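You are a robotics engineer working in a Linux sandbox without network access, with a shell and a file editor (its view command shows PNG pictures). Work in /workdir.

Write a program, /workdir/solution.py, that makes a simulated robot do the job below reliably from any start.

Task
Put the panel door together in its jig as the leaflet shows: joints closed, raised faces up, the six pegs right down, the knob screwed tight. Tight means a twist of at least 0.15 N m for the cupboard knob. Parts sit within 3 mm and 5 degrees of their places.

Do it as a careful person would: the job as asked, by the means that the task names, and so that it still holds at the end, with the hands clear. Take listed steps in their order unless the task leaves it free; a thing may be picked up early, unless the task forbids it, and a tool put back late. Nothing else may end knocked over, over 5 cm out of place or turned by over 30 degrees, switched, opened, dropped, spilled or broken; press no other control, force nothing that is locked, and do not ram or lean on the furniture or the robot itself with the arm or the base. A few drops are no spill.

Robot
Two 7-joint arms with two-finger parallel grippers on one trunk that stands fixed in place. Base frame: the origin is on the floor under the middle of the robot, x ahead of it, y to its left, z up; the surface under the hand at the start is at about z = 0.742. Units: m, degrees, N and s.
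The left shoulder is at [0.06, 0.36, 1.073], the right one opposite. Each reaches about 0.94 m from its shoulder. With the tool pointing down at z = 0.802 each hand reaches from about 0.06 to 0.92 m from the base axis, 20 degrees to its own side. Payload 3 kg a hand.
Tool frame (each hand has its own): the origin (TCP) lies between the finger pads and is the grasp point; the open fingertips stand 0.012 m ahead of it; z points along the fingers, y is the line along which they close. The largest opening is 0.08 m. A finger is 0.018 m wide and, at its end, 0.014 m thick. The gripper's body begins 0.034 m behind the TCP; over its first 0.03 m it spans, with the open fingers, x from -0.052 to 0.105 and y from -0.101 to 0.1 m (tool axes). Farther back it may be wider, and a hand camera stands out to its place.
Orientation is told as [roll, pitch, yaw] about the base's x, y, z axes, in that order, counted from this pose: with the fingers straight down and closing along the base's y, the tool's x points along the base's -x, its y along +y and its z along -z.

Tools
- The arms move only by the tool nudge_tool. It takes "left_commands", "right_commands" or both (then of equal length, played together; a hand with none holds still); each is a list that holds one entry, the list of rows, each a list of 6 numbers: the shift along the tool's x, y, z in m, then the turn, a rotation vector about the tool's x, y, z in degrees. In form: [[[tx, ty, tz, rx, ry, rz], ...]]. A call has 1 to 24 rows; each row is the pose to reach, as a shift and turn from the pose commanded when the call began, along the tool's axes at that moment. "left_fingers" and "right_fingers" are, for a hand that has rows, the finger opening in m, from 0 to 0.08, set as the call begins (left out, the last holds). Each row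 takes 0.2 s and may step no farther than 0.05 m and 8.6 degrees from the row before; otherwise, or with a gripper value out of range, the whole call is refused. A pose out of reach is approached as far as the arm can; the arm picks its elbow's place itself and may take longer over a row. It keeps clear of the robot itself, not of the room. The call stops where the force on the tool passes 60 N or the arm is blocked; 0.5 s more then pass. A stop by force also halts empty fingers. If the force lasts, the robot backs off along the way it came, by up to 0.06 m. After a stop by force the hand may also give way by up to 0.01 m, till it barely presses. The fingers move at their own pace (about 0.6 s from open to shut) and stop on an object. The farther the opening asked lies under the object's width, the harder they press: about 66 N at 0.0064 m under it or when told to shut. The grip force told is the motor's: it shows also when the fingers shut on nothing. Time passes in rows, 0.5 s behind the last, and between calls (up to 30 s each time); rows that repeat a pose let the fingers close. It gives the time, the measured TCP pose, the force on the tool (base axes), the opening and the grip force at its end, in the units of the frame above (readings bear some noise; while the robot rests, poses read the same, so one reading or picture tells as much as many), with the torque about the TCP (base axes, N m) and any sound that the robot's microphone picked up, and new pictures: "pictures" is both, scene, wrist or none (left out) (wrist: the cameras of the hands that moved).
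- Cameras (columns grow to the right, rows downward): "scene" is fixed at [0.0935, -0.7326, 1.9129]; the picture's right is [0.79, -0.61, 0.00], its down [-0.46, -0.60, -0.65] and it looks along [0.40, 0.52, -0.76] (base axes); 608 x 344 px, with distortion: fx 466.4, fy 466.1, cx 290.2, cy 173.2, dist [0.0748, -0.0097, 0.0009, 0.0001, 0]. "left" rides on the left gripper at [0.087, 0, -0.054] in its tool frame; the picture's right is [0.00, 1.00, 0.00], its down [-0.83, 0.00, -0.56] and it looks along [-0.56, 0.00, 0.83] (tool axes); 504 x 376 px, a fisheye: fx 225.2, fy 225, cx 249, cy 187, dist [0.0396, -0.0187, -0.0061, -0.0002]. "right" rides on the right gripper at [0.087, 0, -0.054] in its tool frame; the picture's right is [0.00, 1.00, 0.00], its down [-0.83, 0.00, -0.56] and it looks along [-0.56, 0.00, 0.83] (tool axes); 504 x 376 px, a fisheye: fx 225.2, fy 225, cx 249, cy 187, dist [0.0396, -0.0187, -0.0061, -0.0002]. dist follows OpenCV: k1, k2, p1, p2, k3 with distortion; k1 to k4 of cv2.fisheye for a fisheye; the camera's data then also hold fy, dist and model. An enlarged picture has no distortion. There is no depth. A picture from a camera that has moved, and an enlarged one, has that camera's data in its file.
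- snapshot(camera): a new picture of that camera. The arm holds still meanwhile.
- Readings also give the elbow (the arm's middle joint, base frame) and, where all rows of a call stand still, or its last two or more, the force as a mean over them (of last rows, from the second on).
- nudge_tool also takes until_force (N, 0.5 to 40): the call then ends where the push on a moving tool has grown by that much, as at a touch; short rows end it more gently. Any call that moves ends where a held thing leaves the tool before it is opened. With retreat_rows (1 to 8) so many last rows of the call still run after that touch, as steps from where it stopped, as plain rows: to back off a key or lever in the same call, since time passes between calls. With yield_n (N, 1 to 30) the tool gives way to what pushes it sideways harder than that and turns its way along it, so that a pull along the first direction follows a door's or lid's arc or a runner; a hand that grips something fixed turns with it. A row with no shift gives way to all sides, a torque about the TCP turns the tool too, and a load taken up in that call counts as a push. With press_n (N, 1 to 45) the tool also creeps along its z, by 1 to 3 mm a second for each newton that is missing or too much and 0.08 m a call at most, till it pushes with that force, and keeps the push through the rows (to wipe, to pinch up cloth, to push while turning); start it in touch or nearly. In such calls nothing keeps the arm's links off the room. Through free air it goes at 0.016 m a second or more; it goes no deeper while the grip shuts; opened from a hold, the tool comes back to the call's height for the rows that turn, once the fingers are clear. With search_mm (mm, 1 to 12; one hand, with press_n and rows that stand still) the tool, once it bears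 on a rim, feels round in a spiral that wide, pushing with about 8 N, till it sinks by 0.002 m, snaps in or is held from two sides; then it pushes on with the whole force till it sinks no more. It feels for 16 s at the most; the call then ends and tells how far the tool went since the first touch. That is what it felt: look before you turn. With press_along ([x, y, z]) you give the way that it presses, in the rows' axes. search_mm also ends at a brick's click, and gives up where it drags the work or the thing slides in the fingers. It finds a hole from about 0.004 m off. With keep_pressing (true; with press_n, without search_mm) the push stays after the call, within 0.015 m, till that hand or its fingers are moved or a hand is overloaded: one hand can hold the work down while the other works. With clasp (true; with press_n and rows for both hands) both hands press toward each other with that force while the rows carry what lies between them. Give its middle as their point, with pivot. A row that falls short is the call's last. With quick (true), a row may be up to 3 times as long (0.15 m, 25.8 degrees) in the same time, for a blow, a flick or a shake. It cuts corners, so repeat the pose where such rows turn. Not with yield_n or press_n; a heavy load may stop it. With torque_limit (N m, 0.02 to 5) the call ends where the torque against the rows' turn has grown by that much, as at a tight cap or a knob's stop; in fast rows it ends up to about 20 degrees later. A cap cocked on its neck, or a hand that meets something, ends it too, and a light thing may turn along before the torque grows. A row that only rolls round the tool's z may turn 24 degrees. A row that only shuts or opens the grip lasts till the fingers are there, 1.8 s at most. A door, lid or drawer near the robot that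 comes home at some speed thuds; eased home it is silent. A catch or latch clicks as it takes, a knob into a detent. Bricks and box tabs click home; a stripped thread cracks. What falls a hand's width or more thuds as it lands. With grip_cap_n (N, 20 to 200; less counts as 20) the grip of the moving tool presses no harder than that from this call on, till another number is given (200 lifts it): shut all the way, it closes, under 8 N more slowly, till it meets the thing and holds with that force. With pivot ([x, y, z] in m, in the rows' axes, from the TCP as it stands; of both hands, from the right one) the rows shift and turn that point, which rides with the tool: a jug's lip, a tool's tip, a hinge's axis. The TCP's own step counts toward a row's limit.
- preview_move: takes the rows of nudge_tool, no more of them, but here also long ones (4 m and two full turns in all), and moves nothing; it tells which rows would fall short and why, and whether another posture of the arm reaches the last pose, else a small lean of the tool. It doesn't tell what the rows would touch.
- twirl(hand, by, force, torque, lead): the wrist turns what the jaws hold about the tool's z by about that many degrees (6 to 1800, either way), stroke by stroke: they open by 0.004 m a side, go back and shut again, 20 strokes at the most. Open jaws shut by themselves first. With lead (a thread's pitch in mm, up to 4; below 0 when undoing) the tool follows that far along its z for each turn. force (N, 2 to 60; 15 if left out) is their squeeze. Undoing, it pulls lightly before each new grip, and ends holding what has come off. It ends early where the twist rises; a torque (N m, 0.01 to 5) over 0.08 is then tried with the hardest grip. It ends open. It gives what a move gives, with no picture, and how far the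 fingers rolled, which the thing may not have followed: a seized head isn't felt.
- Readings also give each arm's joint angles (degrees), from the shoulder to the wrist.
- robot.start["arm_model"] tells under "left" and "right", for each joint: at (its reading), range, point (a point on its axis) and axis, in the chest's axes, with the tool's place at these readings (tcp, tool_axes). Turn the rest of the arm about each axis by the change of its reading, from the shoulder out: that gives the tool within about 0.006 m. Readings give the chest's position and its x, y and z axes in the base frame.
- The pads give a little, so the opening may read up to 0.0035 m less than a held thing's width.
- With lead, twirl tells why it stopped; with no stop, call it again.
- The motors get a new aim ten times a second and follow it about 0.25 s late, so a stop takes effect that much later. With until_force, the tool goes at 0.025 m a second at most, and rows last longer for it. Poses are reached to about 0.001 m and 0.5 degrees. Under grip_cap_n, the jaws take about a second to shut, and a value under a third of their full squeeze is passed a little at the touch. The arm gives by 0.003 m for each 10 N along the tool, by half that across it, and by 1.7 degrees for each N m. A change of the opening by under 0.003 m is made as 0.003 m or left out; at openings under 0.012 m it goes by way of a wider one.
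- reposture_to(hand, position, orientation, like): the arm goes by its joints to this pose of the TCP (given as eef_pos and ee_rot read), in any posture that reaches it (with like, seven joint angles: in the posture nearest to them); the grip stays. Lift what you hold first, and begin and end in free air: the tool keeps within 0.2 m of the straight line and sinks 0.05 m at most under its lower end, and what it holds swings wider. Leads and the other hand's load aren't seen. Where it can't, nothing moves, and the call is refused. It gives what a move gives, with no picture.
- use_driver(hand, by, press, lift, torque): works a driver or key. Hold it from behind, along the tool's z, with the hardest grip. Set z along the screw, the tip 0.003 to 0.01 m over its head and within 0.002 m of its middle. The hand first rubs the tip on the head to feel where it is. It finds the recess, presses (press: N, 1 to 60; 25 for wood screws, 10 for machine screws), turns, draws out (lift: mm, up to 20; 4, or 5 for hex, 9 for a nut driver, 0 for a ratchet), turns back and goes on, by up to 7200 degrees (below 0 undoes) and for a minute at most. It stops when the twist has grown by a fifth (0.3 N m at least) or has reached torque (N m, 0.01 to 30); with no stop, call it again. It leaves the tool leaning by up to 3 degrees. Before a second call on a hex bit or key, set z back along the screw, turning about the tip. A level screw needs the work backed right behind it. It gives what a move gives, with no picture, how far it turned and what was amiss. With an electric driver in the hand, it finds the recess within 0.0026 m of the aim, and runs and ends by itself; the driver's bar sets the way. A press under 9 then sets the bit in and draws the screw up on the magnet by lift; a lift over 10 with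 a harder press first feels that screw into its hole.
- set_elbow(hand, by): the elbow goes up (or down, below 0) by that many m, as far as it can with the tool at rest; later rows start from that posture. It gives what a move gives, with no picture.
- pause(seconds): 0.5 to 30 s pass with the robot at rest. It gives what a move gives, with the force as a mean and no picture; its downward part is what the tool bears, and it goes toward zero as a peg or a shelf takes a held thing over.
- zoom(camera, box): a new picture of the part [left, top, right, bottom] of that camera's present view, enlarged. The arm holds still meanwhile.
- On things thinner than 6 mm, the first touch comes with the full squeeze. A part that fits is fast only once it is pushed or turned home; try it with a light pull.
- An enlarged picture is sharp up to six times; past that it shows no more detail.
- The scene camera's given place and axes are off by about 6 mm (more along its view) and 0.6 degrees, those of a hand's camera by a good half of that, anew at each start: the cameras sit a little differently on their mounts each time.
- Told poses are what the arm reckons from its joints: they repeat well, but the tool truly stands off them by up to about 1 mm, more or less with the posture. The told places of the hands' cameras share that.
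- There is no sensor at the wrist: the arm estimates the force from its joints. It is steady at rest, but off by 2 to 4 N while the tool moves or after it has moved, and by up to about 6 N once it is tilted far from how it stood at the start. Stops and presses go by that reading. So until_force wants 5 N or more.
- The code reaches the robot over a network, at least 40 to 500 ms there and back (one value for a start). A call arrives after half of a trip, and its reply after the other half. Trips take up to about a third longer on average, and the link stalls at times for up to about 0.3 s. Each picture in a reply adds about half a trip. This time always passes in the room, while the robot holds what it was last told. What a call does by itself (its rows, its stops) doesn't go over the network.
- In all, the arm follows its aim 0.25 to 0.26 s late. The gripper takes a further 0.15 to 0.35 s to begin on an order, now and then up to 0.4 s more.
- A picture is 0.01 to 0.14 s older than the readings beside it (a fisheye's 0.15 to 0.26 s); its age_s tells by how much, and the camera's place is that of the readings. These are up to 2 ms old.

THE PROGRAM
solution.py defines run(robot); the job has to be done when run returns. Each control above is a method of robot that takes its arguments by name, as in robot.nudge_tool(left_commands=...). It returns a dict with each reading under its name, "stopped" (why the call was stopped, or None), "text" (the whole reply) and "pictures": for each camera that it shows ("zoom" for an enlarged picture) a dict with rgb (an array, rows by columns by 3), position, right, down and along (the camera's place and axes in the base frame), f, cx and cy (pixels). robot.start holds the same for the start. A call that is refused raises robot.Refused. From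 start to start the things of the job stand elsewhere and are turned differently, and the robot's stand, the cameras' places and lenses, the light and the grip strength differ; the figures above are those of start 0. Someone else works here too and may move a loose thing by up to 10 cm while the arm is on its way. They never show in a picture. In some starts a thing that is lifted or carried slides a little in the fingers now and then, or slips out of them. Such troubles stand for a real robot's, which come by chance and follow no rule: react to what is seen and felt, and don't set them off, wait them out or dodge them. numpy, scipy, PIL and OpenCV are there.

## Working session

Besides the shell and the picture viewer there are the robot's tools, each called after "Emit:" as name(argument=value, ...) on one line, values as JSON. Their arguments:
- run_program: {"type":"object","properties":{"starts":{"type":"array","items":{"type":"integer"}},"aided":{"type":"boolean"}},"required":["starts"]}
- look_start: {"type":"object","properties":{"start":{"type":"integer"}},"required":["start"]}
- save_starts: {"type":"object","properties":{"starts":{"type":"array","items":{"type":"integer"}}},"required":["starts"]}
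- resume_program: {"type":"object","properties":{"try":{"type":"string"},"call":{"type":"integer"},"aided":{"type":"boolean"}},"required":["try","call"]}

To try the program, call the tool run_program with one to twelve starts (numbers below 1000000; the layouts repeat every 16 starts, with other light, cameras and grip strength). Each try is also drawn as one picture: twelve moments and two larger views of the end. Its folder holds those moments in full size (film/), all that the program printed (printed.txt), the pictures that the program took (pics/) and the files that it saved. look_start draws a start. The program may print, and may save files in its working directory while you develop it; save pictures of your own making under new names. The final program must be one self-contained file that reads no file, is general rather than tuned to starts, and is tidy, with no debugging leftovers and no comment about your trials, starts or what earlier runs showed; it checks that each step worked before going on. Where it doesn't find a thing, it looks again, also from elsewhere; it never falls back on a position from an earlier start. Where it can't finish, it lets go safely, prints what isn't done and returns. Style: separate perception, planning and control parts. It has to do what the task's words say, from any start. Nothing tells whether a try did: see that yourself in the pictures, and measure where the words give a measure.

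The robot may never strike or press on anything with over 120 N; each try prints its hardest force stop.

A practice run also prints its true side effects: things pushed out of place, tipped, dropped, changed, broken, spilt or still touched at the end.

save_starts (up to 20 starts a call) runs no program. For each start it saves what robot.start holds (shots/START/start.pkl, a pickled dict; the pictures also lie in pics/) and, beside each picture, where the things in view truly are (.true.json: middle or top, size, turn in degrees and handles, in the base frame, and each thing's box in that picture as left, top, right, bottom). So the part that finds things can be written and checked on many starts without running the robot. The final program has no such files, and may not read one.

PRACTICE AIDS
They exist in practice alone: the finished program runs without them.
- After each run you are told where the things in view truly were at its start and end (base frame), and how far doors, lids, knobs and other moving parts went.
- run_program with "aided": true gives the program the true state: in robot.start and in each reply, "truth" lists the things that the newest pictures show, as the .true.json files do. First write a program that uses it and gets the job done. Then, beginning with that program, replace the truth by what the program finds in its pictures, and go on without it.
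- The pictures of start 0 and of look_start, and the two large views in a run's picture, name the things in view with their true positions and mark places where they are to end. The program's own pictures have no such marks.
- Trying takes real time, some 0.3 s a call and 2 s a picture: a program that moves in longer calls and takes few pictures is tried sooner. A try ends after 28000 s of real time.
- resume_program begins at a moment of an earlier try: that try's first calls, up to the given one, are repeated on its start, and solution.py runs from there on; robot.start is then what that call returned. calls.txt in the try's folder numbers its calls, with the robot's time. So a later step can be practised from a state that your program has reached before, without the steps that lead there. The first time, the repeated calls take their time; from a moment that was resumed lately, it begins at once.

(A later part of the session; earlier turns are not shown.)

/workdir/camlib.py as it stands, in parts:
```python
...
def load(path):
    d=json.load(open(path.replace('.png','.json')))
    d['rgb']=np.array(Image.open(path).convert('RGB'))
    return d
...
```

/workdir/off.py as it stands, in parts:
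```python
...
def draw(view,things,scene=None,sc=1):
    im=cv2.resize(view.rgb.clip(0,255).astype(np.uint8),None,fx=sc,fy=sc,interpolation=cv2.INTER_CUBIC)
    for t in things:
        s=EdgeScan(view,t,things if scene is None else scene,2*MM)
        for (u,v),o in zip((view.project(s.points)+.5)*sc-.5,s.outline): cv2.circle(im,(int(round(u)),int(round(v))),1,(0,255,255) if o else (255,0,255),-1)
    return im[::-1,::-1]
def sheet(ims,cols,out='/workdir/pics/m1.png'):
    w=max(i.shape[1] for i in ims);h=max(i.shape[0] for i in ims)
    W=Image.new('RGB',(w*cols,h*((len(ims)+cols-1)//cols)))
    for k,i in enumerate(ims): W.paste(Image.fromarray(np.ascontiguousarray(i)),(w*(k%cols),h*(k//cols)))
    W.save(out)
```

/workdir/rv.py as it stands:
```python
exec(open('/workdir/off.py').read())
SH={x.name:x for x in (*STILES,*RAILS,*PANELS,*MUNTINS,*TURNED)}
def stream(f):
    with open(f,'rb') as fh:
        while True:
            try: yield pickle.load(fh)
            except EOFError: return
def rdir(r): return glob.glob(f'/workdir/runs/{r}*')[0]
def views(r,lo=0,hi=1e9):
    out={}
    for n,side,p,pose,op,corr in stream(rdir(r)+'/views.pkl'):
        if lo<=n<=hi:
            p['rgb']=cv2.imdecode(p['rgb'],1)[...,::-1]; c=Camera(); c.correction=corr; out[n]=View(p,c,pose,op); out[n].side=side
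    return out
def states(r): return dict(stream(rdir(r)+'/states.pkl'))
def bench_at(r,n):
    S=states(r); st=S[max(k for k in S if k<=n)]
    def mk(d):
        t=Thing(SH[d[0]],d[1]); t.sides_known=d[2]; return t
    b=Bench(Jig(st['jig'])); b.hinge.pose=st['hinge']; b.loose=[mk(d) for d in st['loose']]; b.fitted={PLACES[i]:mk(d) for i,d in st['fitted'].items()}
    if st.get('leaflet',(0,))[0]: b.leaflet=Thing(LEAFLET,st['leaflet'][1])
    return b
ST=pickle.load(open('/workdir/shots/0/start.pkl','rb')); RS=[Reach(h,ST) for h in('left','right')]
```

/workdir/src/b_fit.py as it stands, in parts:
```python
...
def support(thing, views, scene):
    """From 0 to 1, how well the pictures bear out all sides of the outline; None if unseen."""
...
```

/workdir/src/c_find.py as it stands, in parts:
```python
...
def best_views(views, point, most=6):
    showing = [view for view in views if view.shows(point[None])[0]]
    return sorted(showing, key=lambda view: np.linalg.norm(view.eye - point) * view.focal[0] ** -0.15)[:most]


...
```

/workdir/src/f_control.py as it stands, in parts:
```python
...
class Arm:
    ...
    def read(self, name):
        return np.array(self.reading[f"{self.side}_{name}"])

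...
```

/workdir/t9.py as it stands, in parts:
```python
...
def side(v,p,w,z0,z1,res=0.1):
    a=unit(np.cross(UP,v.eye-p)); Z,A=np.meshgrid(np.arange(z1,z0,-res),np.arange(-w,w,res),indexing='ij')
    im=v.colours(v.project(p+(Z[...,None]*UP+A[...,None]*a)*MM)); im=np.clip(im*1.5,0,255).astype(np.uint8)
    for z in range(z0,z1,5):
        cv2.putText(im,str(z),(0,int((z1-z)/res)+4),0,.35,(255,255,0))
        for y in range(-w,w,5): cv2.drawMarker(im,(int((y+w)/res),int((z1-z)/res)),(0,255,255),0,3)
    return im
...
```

```bash
cd /workdir && cat src/a_model.py | sed -n 95,397p
```

```text
def surface_points(boxes, spacing):
    clouds = []
    for box in boxes:
        axes = [np.linspace(lo, hi, 1 + int(np.ceil((hi - lo) / spacing))) for lo, hi in box]
        grid = np.stack(np.meshgrid(*axes), -1).reshape(-1, 3)
        clouds.append(grid[((grid == box[:, 0]) | (grid == box[:, 1])).any(1)])
    return np.concatenate(clouds)


def box_distance(boxes, points):
    """Signed distance of each point to the nearest of the boxes."""
    gap = np.maximum(boxes[None, :, :, 0] - points[:, None], points[:, None] - boxes[None, :, :, 1])
    return (np.linalg.norm(np.maximum(gap, 0), axis=2) + np.minimum(gap.max(2), 0)).min(1)


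# ======================================================================================
# The kit
#
# The jig's frame has its origin on the board under the middle of the hinge stile's slotted
# face; x runs into that stile, y to the left and z up. A part's own frame has its origin
# under its middle, and the jig's axes once the part is in its place.
# ======================================================================================

def line(a, b):
    return np.array([a, b], float)


def rectangle(x, y, z):
    corners = [(-x, -y, z), (x, -y, z), (x, y, z), (-x, y, z)]
    return [line(corners[i - 1], corners[i]) for i in range(4)]


def lower_edges(x, y, z):
    return rectangle(x, y, 0) + [line((a, b, 0), (a, b, z)) for a in (-x, x) for b in (-y, y)]


def circle(x, y, z, radius):
    angles = np.linspace(0, 2 * np.pi, 13)
    radius /= np.cos(np.pi / 12)
    return np.stack([x + radius * np.cos(angles), y + radius * np.sin(angles), np.full(13, z)], 1)


class Shape:
    """A flat-faced part: boxes for its bulk, edges that always show, and fainter ones."""

    def __init__(self, name, boxes, outline=(), detail=(), reversible=False):
        self.name = name
        self.boxes = as_boxes(boxes)
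        self.reversible = reversible
        low, high = self.boxes[:, :, 0].min(0), self.boxes[:, :, 1].max(0)
        self.middle, self.size, self.height = (low + high) / 2, high - low, high[2]
        self.along, self.across = np.eye(3)[[0, 1] if self.size[0] > self.size[1] else [1, 0]]
        self.cloud = surface_points(self.boxes, 8 * MM if len(outline) else 1.0)
        self.radius = np.linalg.norm(self.cloud - self.middle, axis=1).max()
        samples = []
        for number, edge in enumerate([*outline, *detail]):
            for a, b in zip(edge[:-1], edge[1:]):
                count = max(1, int(np.linalg.norm(b - a) ** 0.7 / 1.5))
                samples += [[*(a + (b - a) * (k + 0.5) / count) * MM, *unit(b - a), number, len(edge) > 2]
                            for k in range(count)]
        self.samples = np.array(samples).reshape(-1, 8)
        self.outline_count = len(outline)

    def edges_from(self, eye):
        """Points, tangents and edge numbers of the edges that show from this point of view."""
        points, of_hole = self.samples[:, :3], self.samples[:, 7] > 0
        grazed = of_hole & (unit(eye - points)[:, 2] < 0.25)
        shown = self.samples[~grazed & ~self.hides(points, eye, -0.3 * MM)]
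        return shown[:, :3], shown[:, 3:6], shown[:, 6].astype(int)

    def hides(self, points, eye, margin):
        ray = (eye - points)[:, None] + 1e-12
        low = (self.boxes[None, :, :, 0] - margin - points[:, None]) / ray
        high = (self.boxes[None, :, :, 1] + margin - points[:, None]) / ray
        enters, leaves = np.minimum(low, high).max(2), np.maximum(low, high).min(2)
        return (np.maximum(enters, 0.005) < np.minimum(leaves, 1)).any(1)


class RoundShape(Shape):
    """A turned part, given by its profile of (radius, height) from the foot up."""

    def __init__(self, name, boxes, profile):
        super().__init__(name, boxes)
        self.profile = np.array(profile, float) * MM
        self.outline_count = 8
        angles = np.arange(12) * np.pi / 6
        heights = np.union1d(self.profile[:, 1], np.linspace(0, self.height, 8))
        self.cloud = np.array([[r * np.cos(a), r * np.sin(a), z]
                               for z, r in zip(heights, self.radius_at(heights)) for a in angles])

    def radius_at(self, height):
        return np.interp(height, self.profile[:, 1], self.profile[:, 0], left=0, right=0)

    def edges_from(self, eye):
        profile = np.vstack([[0, 0], self.profile, [0, self.height]])
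        along = unit(np.diff(profile, axis=0))
        normals = np.stack([along[:, 1], -along[:, 0]], 1)
        distance, bearing = np.hypot(eye[0], eye[1]) + 1e-9, np.arctan2(eye[1], eye[0])
        found = []
        for a, b, (nr, nz), (tr, tz) in zip(profile[:-1], profile[1:], normals, along):
            cosine = (nr * a[0] + nz * (a[1] - eye[2])) / (nr * distance + 1e-12)
            if abs(cosine) < 1:
                count = max(1, int(np.linalg.norm(b - a) / (2.5 * MM)))
                for k, side in itertools.product(range(count), (-1, 1)):
                    (r, z), phi = a + (b - a) * (k + 0.5) / count, bearing + side * np.arccos(cosine)
                    found.append([r * np.cos(phi), r * np.sin(phi), z, tr * np.cos(phi), tr * np.sin(phi), tz])
        for (r, z), below, above in zip(profile[1:-1], normals[:-1], normals[1:]):
            if below[0] * above[1] > below[1] * above[0]:
                phis = np.linspace(0, 2 * np.pi, int(np.pi * r / MM), endpoint=False)
                sight = np.stack([distance * np.cos(phis - bearing) - r, np.full(len(phis), eye[2] - z)], 1)
                for phi in phis[(sight @ below) * (sight @ above) < 0]:
                    found.append([r * np.cos(phi), r * np.sin(phi), z, -np.sin(phi), np.cos(phi), 0])
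        found = np.array(found).reshape(-1, 6)
        found = found[~self.hides(found[:, :3], eye, -0.3 * MM)]
        across = unit(np.cross(eye - self.middle, UP))
        offset = found[:, :3] - self.middle
        quarter = 2 * (offset @ across > 0) + (offset @ np.cross(across, eye - self.middle) > 0)
        return found[:, :3], found[:, 3:], quarter + 4 * (found[:, 5] == 0)

    def hides(self, points, eye, margin):
        ray = unit(eye - points)
        nearest = np.maximum(((self.middle - points) * ray).sum(1), 0)
        steps = np.maximum(nearest[:, None] + np.linspace(-self.radius, self.radius, 17), 1.5 * MM)
        path = points[:, None] + steps[..., None] * ray[:, None]
        radius = self.radius_at(path[..., 2])
        return ((radius > 0) & (np.hypot(path[..., 0], path[..., 1]) < radius + margin)).any(1)


RAIL_Y = (130, 20, -130)
HOLE_DEPTH = 16
RAIL_LENGTH = 116
STUD = (-2, -45)
THREAD_LENGTH = 6.7 * MM
THREAD_PITCH = 1 * MM


def stile_shape(name, side):
    """A stile whose slot opens toward side (1 or -1) along x."""
    holes = [circle(side * (18 - HOLE_DEPTH), y, 20, 5.05) for y in RAIL_Y]
    slot = [line((side * 18, -140, z), (side * 18, 140, z)) for z in (7, 13)]
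    boxes = [(-18, 18, -158, 158, 0, 20)]
    if side > 0:
        boxes.append((STUD[0] - 3, STUD[0] + 3, STUD[1] - 3, STUD[1] + 3, 20, 30))
    return Shape(name, boxes, rectangle(18, 158, 20) + holes, slot + lower_edges(18, 158, 20))


def rail_shape(name, half_width, grooves):
    half, tenon = RAIL_LENGTH / 2, half_width - 7
    outline = rectangle(half, half_width, 20)
    for end in (-1, 1):
        outline += [circle(end * (half + HOLE_DEPTH), 0, 12.5, 5.5),
                    line((end * 86, 2 - tenon, 11.5), (end * 86, tenon - 2, 11.5))]
        outline += [line((end * 60, y, 12.5), (end * 83, y, 12.5)) for y in (-tenon, tenon)]
    detail = [line((-half, side * half_width, z), (half, side * half_width, z)) for side in grooves for z in (7, 13)]
    boxes = [(-half, half, -half_width, half_width, 0, 20), (-86, 86, -tenon, tenon, 7.5, 11.5)]
    return Shape(name, boxes, outline, detail + lower_edges(half, half_width, 20), len(grooves) == 2)


def panel_shape(name, half_length):
    boxes = [(-27.5, 27.5, -half_length, half_length, 7.5, 11.5),
             (-20.5, 20.5, 7 - half_length, half_length - 7, 0, 7.5),
             (-13, 13, 15 - half_length, half_length - 15, 11.5, 18)]
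    detail = rectangle(20.5, half_length - 7, 12.3) + rectangle(13, half_length - 15, 18)
    return Shape(name, boxes, rectangle(27.5, half_length, 11.5), detail, True)


def muntin_shape(name, half_length):
    body = half_length - 6
    tips = [line((-4, y, 11.5), (4, y, 11.5)) for y in (-half_length, half_length)]
    grooves = [line((x, -body, z), (x, body, z)) for x in (-14, 14) for z in (7, 13)]
    boxes = [(-14, 14, -body, body, 0, 19.5), (-7, 7, -half_length, half_length, 7.5, 11.5)]
    return Shape(name, boxes, rectangle(14, body, 19.5) + tips, grooves + lower_edges(14, body, 19.5), True)


HINGE_STILE = stile_shape("hinge stile", -1)
KNOB_STILE = stile_shape("knob stile", 1)
LOCK_RAIL = rail_shape("lock rail", 22, (-1, 1))
END_RAIL = rail_shape("end rail", 18, (-1,))
SHORT_PANEL = panel_shape("short panel", 40.5)
LONG_PANEL = panel_shape("long panel", 60.5)
SHORT_MUNTIN = muntin_shape("short muntin", 40.5)
LONG_MUNTIN = muntin_shape("long muntin", 60.5)
PEG = RoundShape("peg", [(-5, 5, -5, 5, 0, 40)], [(3, 0), (4.8, 5), (4.8, 40)])
KNOB = RoundShape("knob", [(-14, 14, -9, 9, 0, 30), (-9, 9, -14, 14, 0, 30)],
                  [(9, 0), (9, 3.5), (7, 7), (7, 13), (14, 15.5), (14, 24), (12.5, 26), (8, 28.5), (2, 30)])

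STILES = (HINGE_STILE, KNOB_STILE)
RAILS = (END_RAIL, LOCK_RAIL)
PANELS = (SHORT_PANEL, LONG_PANEL)
MUNTINS = (SHORT_MUNTIN, LONG_MUNTIN)
TURNED = (PEG, KNOB)

BOARD = Shape("board", [(-282, 56, -440, 440, -12, 0)])
TABLE = Shape("table", [(-320, 500, -620, 620, -80, -12)])
FENCE = Shape("fence", [(36, 52, -176, 176, 0, 17), (2, 36, -176, -158, 0, 17), (2, 36, 158, 176, 0, 17)])
HOLDER = Shape("peg holder", [(-47, 27, 244, 362, 0, 16)])
HOLDER_HOLES = [(x, y, 2) for x in (-31, 11) for y in (261, 303, 345)]
LEAFLET = Shape("leaflet", [(0, 100, -210, 210, 0, 310)], [line((0, y, 12), (0, y, 280)) for y in (-210, 210)])
LEAFLET_BOUNDS = Shape("room for the leaflet", [(-8, 100, -300, 300, 0, 320)])
HINGE_POSE = frame([18 * MM, 0, 0])
LEAFLET_POSE = frame(np.array([76, 0, -12]) * MM, turn([0, 30 * DEG, 0]))


class Thing:
    """A shape at a pose in the base frame."""

    def __init__(self, shape, pose):
        self.shape = shape
        self.pose = pose
        self.score = 0.0
        self.sides_known = shape is not END_RAIL

    @property
    def middle(self):
        return apply(self.pose, self.shape.middle)

    @property
    def tilt(self):
        return angle_between(self.pose[:3, 2], UP)

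    @property
    def toppled(self):
        return self.tilt > 50

    @property
    def cloud(self):
        return apply(self.pose, self.shape.cloud)

    def distance(self, points):
        return box_distance(self.shape.boxes, apply(inverse(self.pose), points))


class Jig:
    """The board and all that is fixed on and around it. Its own coordinates are millimetres."""

    def __init__(self, pose):
        self.pose = pose
        self.level = pose[2, 3]
        self.inward, self.leftward = pose[:3, 0], pose[:3, 1]
        self.board, self.table, self.holder = Thing(BOARD, pose), Thing(TABLE, pose), Thing(HOLDER, pose)
        self.fixtures = [Thing(FENCE, pose), self.holder]

    def at(self, x, y, z=0.0, yaw=0.0):
        return self.pose @ frame(np.array([x, y, z]) * MM, yawed(yaw))

    def local(self, points):
        return apply(inverse(self.pose), points) / MM

    def ground(self, point):
        """The height at which a peg stands here: in the holder, on the board or on the table."""
        x, y, _ = self.local(point) * MM
        for shape, height in ((HOLDER, HOLDER_HOLES[0][2] * MM), (BOARD, 0.0)):
            if (np.abs([x, y] - shape.middle[:2]) < shape.size[:2] / 2).all():
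                return self.level + height
        return self.level + TABLE.height

    def open_ground(self, points):
        """Whether a loose thing can lie at these points: on the table and not under the leaflet."""
        x, y, _ = np.moveaxis(self.local(points), -1, 0)
        return (x > -300) & (np.abs(y) < 580) & (x < np.where(np.abs(y) < 160, 70, 220))


# Where a part belongs in the jig and, for a flat one, the x from which it is slid home.
Place = namedtuple("Place", "shape x y z yaw start", defaults=(0, 0, None))

RAIL_PLACES = [Place(END_RAIL, -58, RAIL_Y[0], start=-90), Place(LOCK_RAIL, -58, RAIL_Y[1], start=-90),
               Place(END_RAIL, -58, RAIL_Y[2], yaw=180, start=-90)]
PANEL_PLACES = [Place(shape, x, y, start=-175) for x in (-22, -94) for shape, y in ((SHORT_PANEL, 77), (LONG_PANEL, -57))]
STILE_PLACE = Place(KNOB_STILE, -134, 0, start=-166)
KNOB_PLACE = Place(KNOB, STILE_PLACE.x + STUD[0], STUD[1], z=20)
LEAFLET_STEPS = [
    RAIL_PLACES,
    PANEL_PLACES[:2],
    [Place(SHORT_MUNTIN, -58, 77, start=-162), Place(LONG_MUNTIN, -58, -57, start=-162)],
    PANEL_PLACES[2:],
    [STILE_PLACE],
    [Place(PEG, x, y) for x in (HOLE_DEPTH, -RAIL_LENGTH - HOLE_DEPTH) for y in RAIL_Y[::-1]],
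    [KNOB_PLACE],
]
PLACES = sum(LEAFLET_STEPS, [])


# ======================================================================================
# The hand, in its tool frame
# ======================================================================================

POINTING_DOWN = np.diag([-1.0, 1.0, -1.0])
FINGERTIP = 12 * MM
FINGER_HALF_WIDTH = 9 * MM
WIDEST_OPENING = 80 * MM
PALM = Shape("palm", [(-24, 24, -103, 103, -130, -37)])
HAND_BODY = Shape("hand", [(-24, 24, -103, 103, -130, -40), (-53, -24, -19, 19, -95, -46),
                           (24, 108, -18, 18, -110, -36), (-60, 60, -60, 60, -270, -130)])


def fingers_shape(opening):
    half = opening / MM / 2
    right = [(-9, 9, half, half + 14.5, -8, 12), (-10, 10, half + 6, half + 21, -18, -8),
             (-11, 11, half + 6, half + 28, -42, -18)]
    return Shape("fingers", right + [(x0, x1, -y1, -y0, z0, z1) for x0, x1, y0, y1, z0, z1 in right])
```

```bash
cd /workdir && cat > t40.py <<'E'
exec(open('rv.py').read())
r=sys.argv[1]
V=views(r,0,min(states(r)))
print([(n,v.side[0],'F' if v.fisheye else 'z') for n,v in V.items()])
b=bench_at(r,min(states(r)))
ns=list(V); 
sv=[V[n] for n in ns[-24:]]
bv=best_views(sv,b.hinge.middle,12)
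for v in bv: print([n for n in V if V[n] is v],v.side,bool(v.fisheye),support(b.hinge,[v],[]))
ims=[draw(v,[b.hinge],[],2 if v.fisheye else 1) for v in bv[:6]]
ims=[cv2.resize(i,(800,int(800*i.shape[0]/i.shape[1])),interpolation=cv2.INTER_AREA) for i in ims]
sheet(ims,2)
E
python t40.py 027_start98
```

```text
[(4, 'l', 'F'), (5, 'l', 'z'), (7, 'l', 'F'), (8, 'l', 'z'), (10, 'l', 'F'), (11, 'l', 'z'), (13, 'l', 'F'), (14, 'l', 'z'), (16, 'l', 'F'), (17, 'l', 'z'), (19, 'l', 'F'), (20, 'l', 'z'), (23, 'l', 'F'), (24, 'l', 'z'), (28, 'r', 'F'), (29, 'r', 'z'), (31, 'r', 'F'), (32, 'r', 'z'), (34, 'r', 'F'), (35, 'r', 'z'), (37, 'r', 'F'), (38, 'r', 'z'), (40, 'r', 'F'), (41, 'r', 'z'), (43, 'r', 'F'), (44, 'r', 'z'), (47, 'r', 'F'), (48, 'r', 'z'), (50, 'r', 'F'), (51, 'r', 'z'), (53, 'r', 'F'), (54, 'r', 'z'), (56, 'r', 'F'), (57, 'r', 'z'), (59, 'r', 'F'), (60, 'r', 'z'), (62, 'r', 'F'), (63, 'r', 'z'), (67, 'l', 'F'), (68, 'l', 'z'), (70, 'l', 'F'), (71, 'l', 'z'), (73, 'l', 'F'), (74, 'l', 'z'), (76, 'l', 'F'), (77, 'l', 'z'), (79, 'l', 'F'), (80, 'l', 'z'), (82, 'l', 'F'), (83, 'l', 'z')]
[83] left False 0.25569382391758244
[63] right False 0.571258408404354
[82] left True 0.458869334642534
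[62] right True 0.7167370949450289
[79] left True 0.45773615286852043
[59] right True 0.45459317352091166
[67] left True 0.3022605665157993
[47] right True 0.796216592599609
[76] left True 0.16956695464848812
[56] right True 0.32359634296438017
[73] left True 0.2483481655204047
[53] right True 0.4641454665039885
```

View /workdir/pics/m1.png

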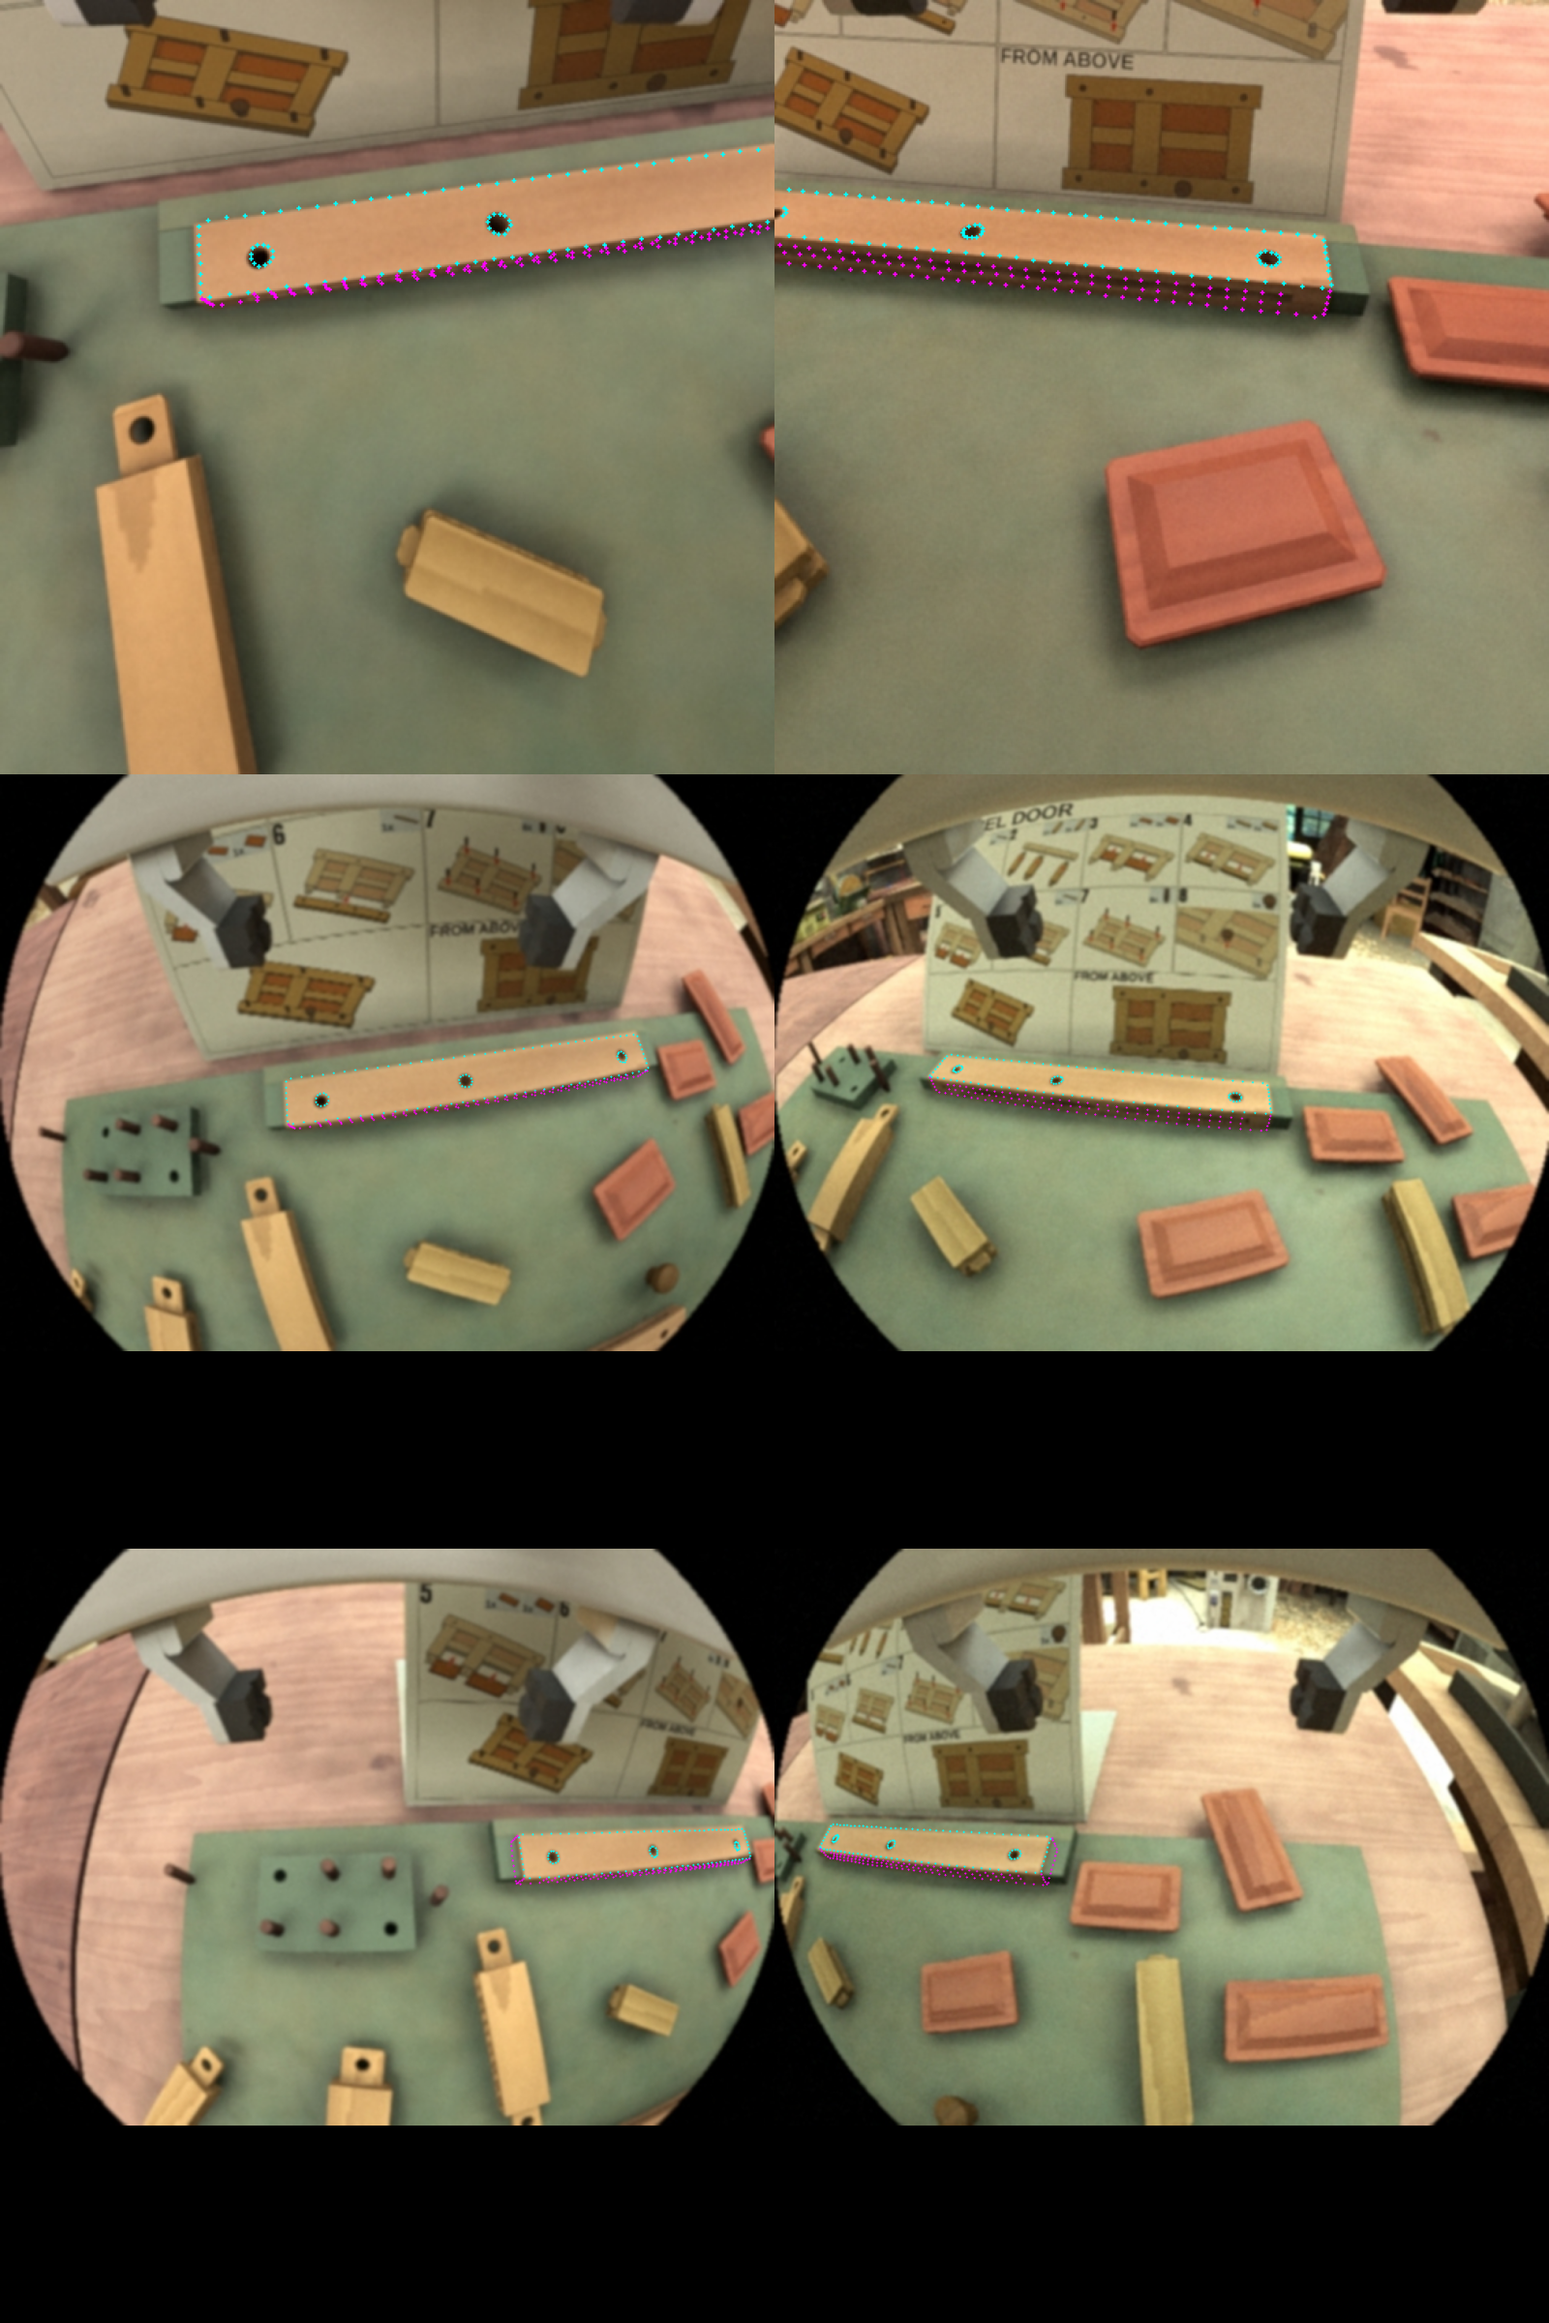

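Emit:
save_starts(starts=[66,67,72,76,78,81,84,86,89,90,91,93,95,96,98,99,101,103,104,108])

```text
shots/66: start.pkl, pics/000_scene.true.json, pics/000_right.true.json, pics/000_left.true.json
shots/67: start.pkl, pics/000_scene.true.json, pics/000_right.true.json, pics/000_left.true.json
shots/72: start.pkl, pics/000_scene.true.json, pics/000_right.true.json, pics/000_left.true.json
shots/76: start.pkl, pics/000_scene.true.json, pics/000_right.true.json, pics/000_left.true.json
shots/78: start.pkl, pics/000_scene.true.json, pics/000_right.true.json, pics/000_left.true.json
shots/81: start.pkl, pics/000_scene.true.json, pics/000_right.true.json, pics/000_left.true.json
shots/84: start.pkl, pics/000_scene.true.json, pics/000_right.true.json, pics/000_left.true.json
shots/86: start.pkl, pics/000_scene.true.json, pics/000_right.true.json, pics/000_left.true.json
shots/89: start.pkl, pics/000_scene.true.json, pics/000_right.true.json, pics/000_left.true.json
shots/90: start.pkl, pics/000_scene.true.json, pics/000_right.true.json, pics/000_left.true.json
shots/91: start.pkl, pics/000_scene.true.json, pics/000_right.true.json, pics/000_left.true.json
shots/93: start.pkl, pics/000_scene.true.json, pics/000_right.true.json, pics/000_left.true.json
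shots/95: start.pkl, pics/000_scene.true.json, pics/000_right.true.json, pics/000_left.true.json
shots/96: start.pkl, pics/000_scene.true.json, pics/000_right.true.json, pics/000_left.true.json
shots/98: start.pkl, pics/000_scene.true.json, pics/000_right.true.json, pics/000_left.true.json
shots/99: start.pkl, pics/000_scene.true.json, pics/000_right.true.json, pics/000_left.true.json
shots/101: start.pkl, pics/000_scene.true.json, pics/000_right.true.json, pics/000_left.true.json
shots/103: start.pkl, pics/000_scene.true.json, pics/000_right.true.json, pics/000_left.true.json
shots/104: start.pkl, pics/000_scene.true.json, pics/000_right.true.json, pics/000_left.true.json
shots/108: start.pkl, pics/000_scene.true.json, pics/000_right.true.json, pics/000_left.true.json
```

Emit:
save_starts(starts=[33,37,38,39,43,44,47,50,51,52,54,56,57,58,59,60,61,62,63,64])

```text
shots/33: start.pkl, pics/000_scene.true.json, pics/000_right.true.json, pics/000_left.true.json
shots/37: start.pkl, pics/000_scene.true.json, pics/000_right.true.json, pics/000_left.true.json
shots/38: start.pkl, pics/000_scene.true.json, pics/000_right.true.json, pics/000_left.true.json
shots/39: start.pkl, pics/000_scene.true.json, pics/000_right.true.json, pics/000_left.true.json
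shots/43: start.pkl, pics/000_scene.true.json, pics/000_right.true.json, pics/000_left.true.json
shots/44: start.pkl, pics/000_scene.true.json, pics/000_right.true.json, pics/000_left.true.json
shots/47: start.pkl, pics/000_scene.true.json, pics/000_right.true.json, pics/000_left.true.json
shots/50: start.pkl, pics/000_scene.true.json, pics/000_right.true.json, pics/000_left.true.json
shots/51: start.pkl, pics/000_scene.true.json, pics/000_right.true.json, pics/000_left.true.json
shots/52: start.pkl, pics/000_scene.true.json, pics/000_right.true.json, pics/000_left.true.json
shots/54: start.pkl, pics/000_scene.true.json, pics/000_right.true.json, pics/000_left.true.json
shots/56: start.pkl, pics/000_scene.true.json, pics/000_right.true.json, pics/000_left.true.json
shots/57: start.pkl, pics/000_scene.true.json, pics/000_right.true.json, pics/000_left.true.json
shots/58: start.pkl, pics/000_scene.true.json, pics/000_right.true.json, pics/000_left.true.json
shots/59: start.pkl, pics/000_scene.true.json, pics/000_right.true.json, pics/000_left.true.json
shots/60: start.pkl, pics/000_scene.true.json, pics/000_right.true.json, pics/000_left.true.json
shots/61: start.pkl, pics/000_scene.true.json, pics/000_right.true.json, pics/000_left.true.json
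shots/62: start.pkl, pics/000_scene.true.json, pics/000_right.true.json, pics/000_left.true.json
shots/63: start.pkl, pics/000_scene.true.json, pics/000_right.true.json, pics/000_left.true.json
shots/64: start.pkl, pics/000_scene.true.json, pics/000_right.true.json, pics/000_left.true.json
```

```bash
cd /workdir && head -c 700 shots/98/pics/000_scene.true.json; echo; python - <<'E'
import json
for s in (98,99,2,3,66,67):
    T=json.load(open(f'/workdir/shots/{s}/pics/000_scene.true.json'))
    T=T if isinstance(T,list) else T['things']
    print(s,[(t['name'],t['centre'],t['foot_top_z'],t['yaw']) for t in T if 'lock' in t['name']])
E
sed -n '/^def viewpoint/,$p' src/e_plan.py; sed -n '/^class Hands/,$p' src/f_control.py; grep -n "def look" -A22 src/f_control.py | head -40
```

```text
{"time_s": 0.0, "things": [{"name": "knob stile", "centre": [0.523, 0.207, 0.77], "size": [0.316, 0.036, 0.03], "yaw": -83.0, "tilt": 0, "foot_top_z": [0.755, 0.785], "box": [291, 141, 352, 216]}, {"name": "end rail", "centre": [0.527, 0.659, 0.763], "size": [0.036, 0.172, 0.02], "yaw": 58.0, "tilt": 12, "foot_top_z": [0.739, 0.787], "box": [210, 247, 234, 307]}, {"name": "lock rail", "centre": [0.539, 0.504, 0.765], "size": [0.044, 0.172, 0.02], "yaw": -90.0, "tilt": 0, "foot_top_z": [0.755, 0.775], "box": [233, 217, 277, 257]}, {"name": "end rail", "centre": [0.635, 0.396, 0.765], "size": [0.036, 0.172, 0.02], "yaw": 105.0, "tilt": 0, "foot_top_z": [0.755, 0.775], "box": [233, 182, 284, 20
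98 [('lock rail', [0.539, 0.504, 0.765], [0.755, 0.775], -90.0)]
99 [('lock rail', [0.618, 0.292, 0.761], [0.751, 0.771], -85.0)]
2 [('lock rail', [0.539, 0.504, 0.765], [0.755, 0.775], -90.0)]
3 [('lock rail', [0.618, 0.292, 0.761], [0.751, 0.771], -85.0)]
66 [('lock rail', [0.539, 0.504, 0.765], [0.755, 0.775], -90.0)]
67 [('lock rail', [0.618, 0.292, 0.761], [0.751, 0.771], -85.0)]
def viewpoint(lens, point, distance, yaw, slant, lean):
    """The tool pose that has its camera look at the point, slant degrees off the vertical."""
    rotation = pointing_down(yaw, lean)
    return frame(point - distance * pointing_down(yaw, slant)[:, 2] - rotation @ lens, rotation)


def plan_orbit(reach, lens, room, point):
    """Poses that see the point from all round, each as near to its slant as the arm manages."""
    for yaw, slant, lean in ORBIT:
        for more in (0, 8, -8, 16, -16):
            pose = viewpoint(lens, point, 0.2, reach.bearing(point) - reach.sign * yaw, slant + more, lean + more)
            if reach.strain(pose) < 3 and room.fits(pose, WIDEST_OPENING, 20 * MM):
                yield pose
                break


def plan_look(reach, lens, room, point, distance, slant, yaws):
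    """A pose from which the arm sees the point, as nearly at this slant as it can; or None."""
    for more, yaw in itertools.product(range(0, 45, 8), yaws):
        pose = viewpoint(lens, point, distance, yaw, slant + more, min(slant + more - 22, 20))
        if slant + more < 56 and reach.strain(pose) < 1.5 and (room is None or room.fits(pose, WIDEST_OPENING, 20 * MM)):
            return pose
    return None


class Hands:
    """Both arms, one at work while the other waits at its side."""

    def __init__(self, robot):
        self.arms = [Arm(robot, side) for side in ("left", "right")]
        self.bench = None

    @property
    def arm(self):
        """The arm that moved last."""
        return self.arms[0]

    @property
    def reaches(self):
        return [arm.reach for arm in self.arms]

    @property
    def room(self):
        return self.bench and Room(self.bench)

    def travel(self, arm, goal, opening=None):
        route = plan_route(arm.reach, arm.aim, goal, self.room, max(arm.opening, opening or 0.0), arm.load)
        arm.follow(route + [goal], opening)
        arm.raise_elbow()

    def withdraw(self):
        """Lifts the working hand off the work, and brings its arm into a good posture."""
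        arm = self.arm
        arm.raise_elbow()
        arm.step(UP * 40 * MM)
        if arm.cramped and not arm.load:
            arm.cramped = False
            arm.step(UP * 0.1 + 0.1 * square_to(arm.reach.shoulder - arm.pose[:3, 3], UP))
            arm.unwind()

    def rest(self, arm):
        if arm.short_of(arm.aside) > 0.03:
            self.travel(arm, arm.aside)
            if abs(arm.joints[2]) > 50 or abs(arm.joints[4]) > 60:
                arm.unwind()

    def go(self, reach, goal, opening=None):
        """Brings the arm of this reach to the goal, and gives that arm."""
        self.arms.sort(key=lambda arm: arm.reach is not reach)
        self.rest(self.arms[1])
        self.travel(self.arm, goal, opening)
        return self.arm

    def look_at(self, point, distance, radius, slant=8, arms=None, yaws=None):
        """Views of the point by the first of the arms that can get one; none if neither can."""
        for arm in arms or self.arms:
            headings = yaws or [arm.reach.bearing(point) * share for share in (0.4, 1)]
            pose = plan_look(arm.reach, arm.lens, self.room, point, distance, slant, headings)
            if pose is not None:
                return self.go(arm.reach, pose, WIDEST_OPENING).look(point, radius)
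        return []

    def nearest_first(self, point):
        return sorted(self.arms, key=lambda arm: np.linalg.norm(point - arm.reach.shoulder))


157:    def look(self, point, radius):
158-        """The whole picture of the hand's camera, and an enlarged one of the ball round the point."""
159-        wide = View(self.robot.snapshot(camera=self.side)["pictures"][self.side], self.camera, self.pose, self.opening)
160-        half = np.clip(wide.focal[0] * np.arctan(radius / np.linalg.norm(point - wide.eye)), 35, 150)
161-        centre = np.clip(wide.project(point), half + 1, wide.size - half - 1)
162-        picture = self.robot.zoom(camera=self.side, box=[int(edge) for edge in (*centre - half, *centre + half)])
163-        return [wide, View(picture["pictures"]["zoom"], self.camera, self.pose, self.opening)]
164-
165-
166-class Hands:
167-    """Both arms, one at work while the other waits at its side."""
168-
169-    def __init__(self, robot):
170-        self.arms = [Arm(robot, side) for side in ("left", "right")]
171-        self.bench = None
172-
173-    @property
174-    def arm(self):
175-        """The arm that moved last."""
176-        return self.arms[0]
177-
178-    @property
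179-    def reaches(self):
--
214:    def look_at(self, point, distance, radius, slant=8, arms=None, yaws=None):
215-        """Views of the point by the first of the arms that can get one; none if neither can."""
216-        for arm in arms or self.arms:
217-            headings = yaws or [arm.reach.bearing(point) * share for share in (0.4, 1)]
218-            pose = plan_look(arm.reach, arm.lens, self.room, point, distance, slant, headings)
219-            if pose is not None:
220-                return self.go(arm.reach, pose, WIDEST_OPENING).look(point, radius)
221-        return []
222-
223-    def nearest_first(self, point):
224-        return sorted(self.arms, key=lambda arm: np.linalg.norm(point - arm.reach.shoulder))
225-
226-
```

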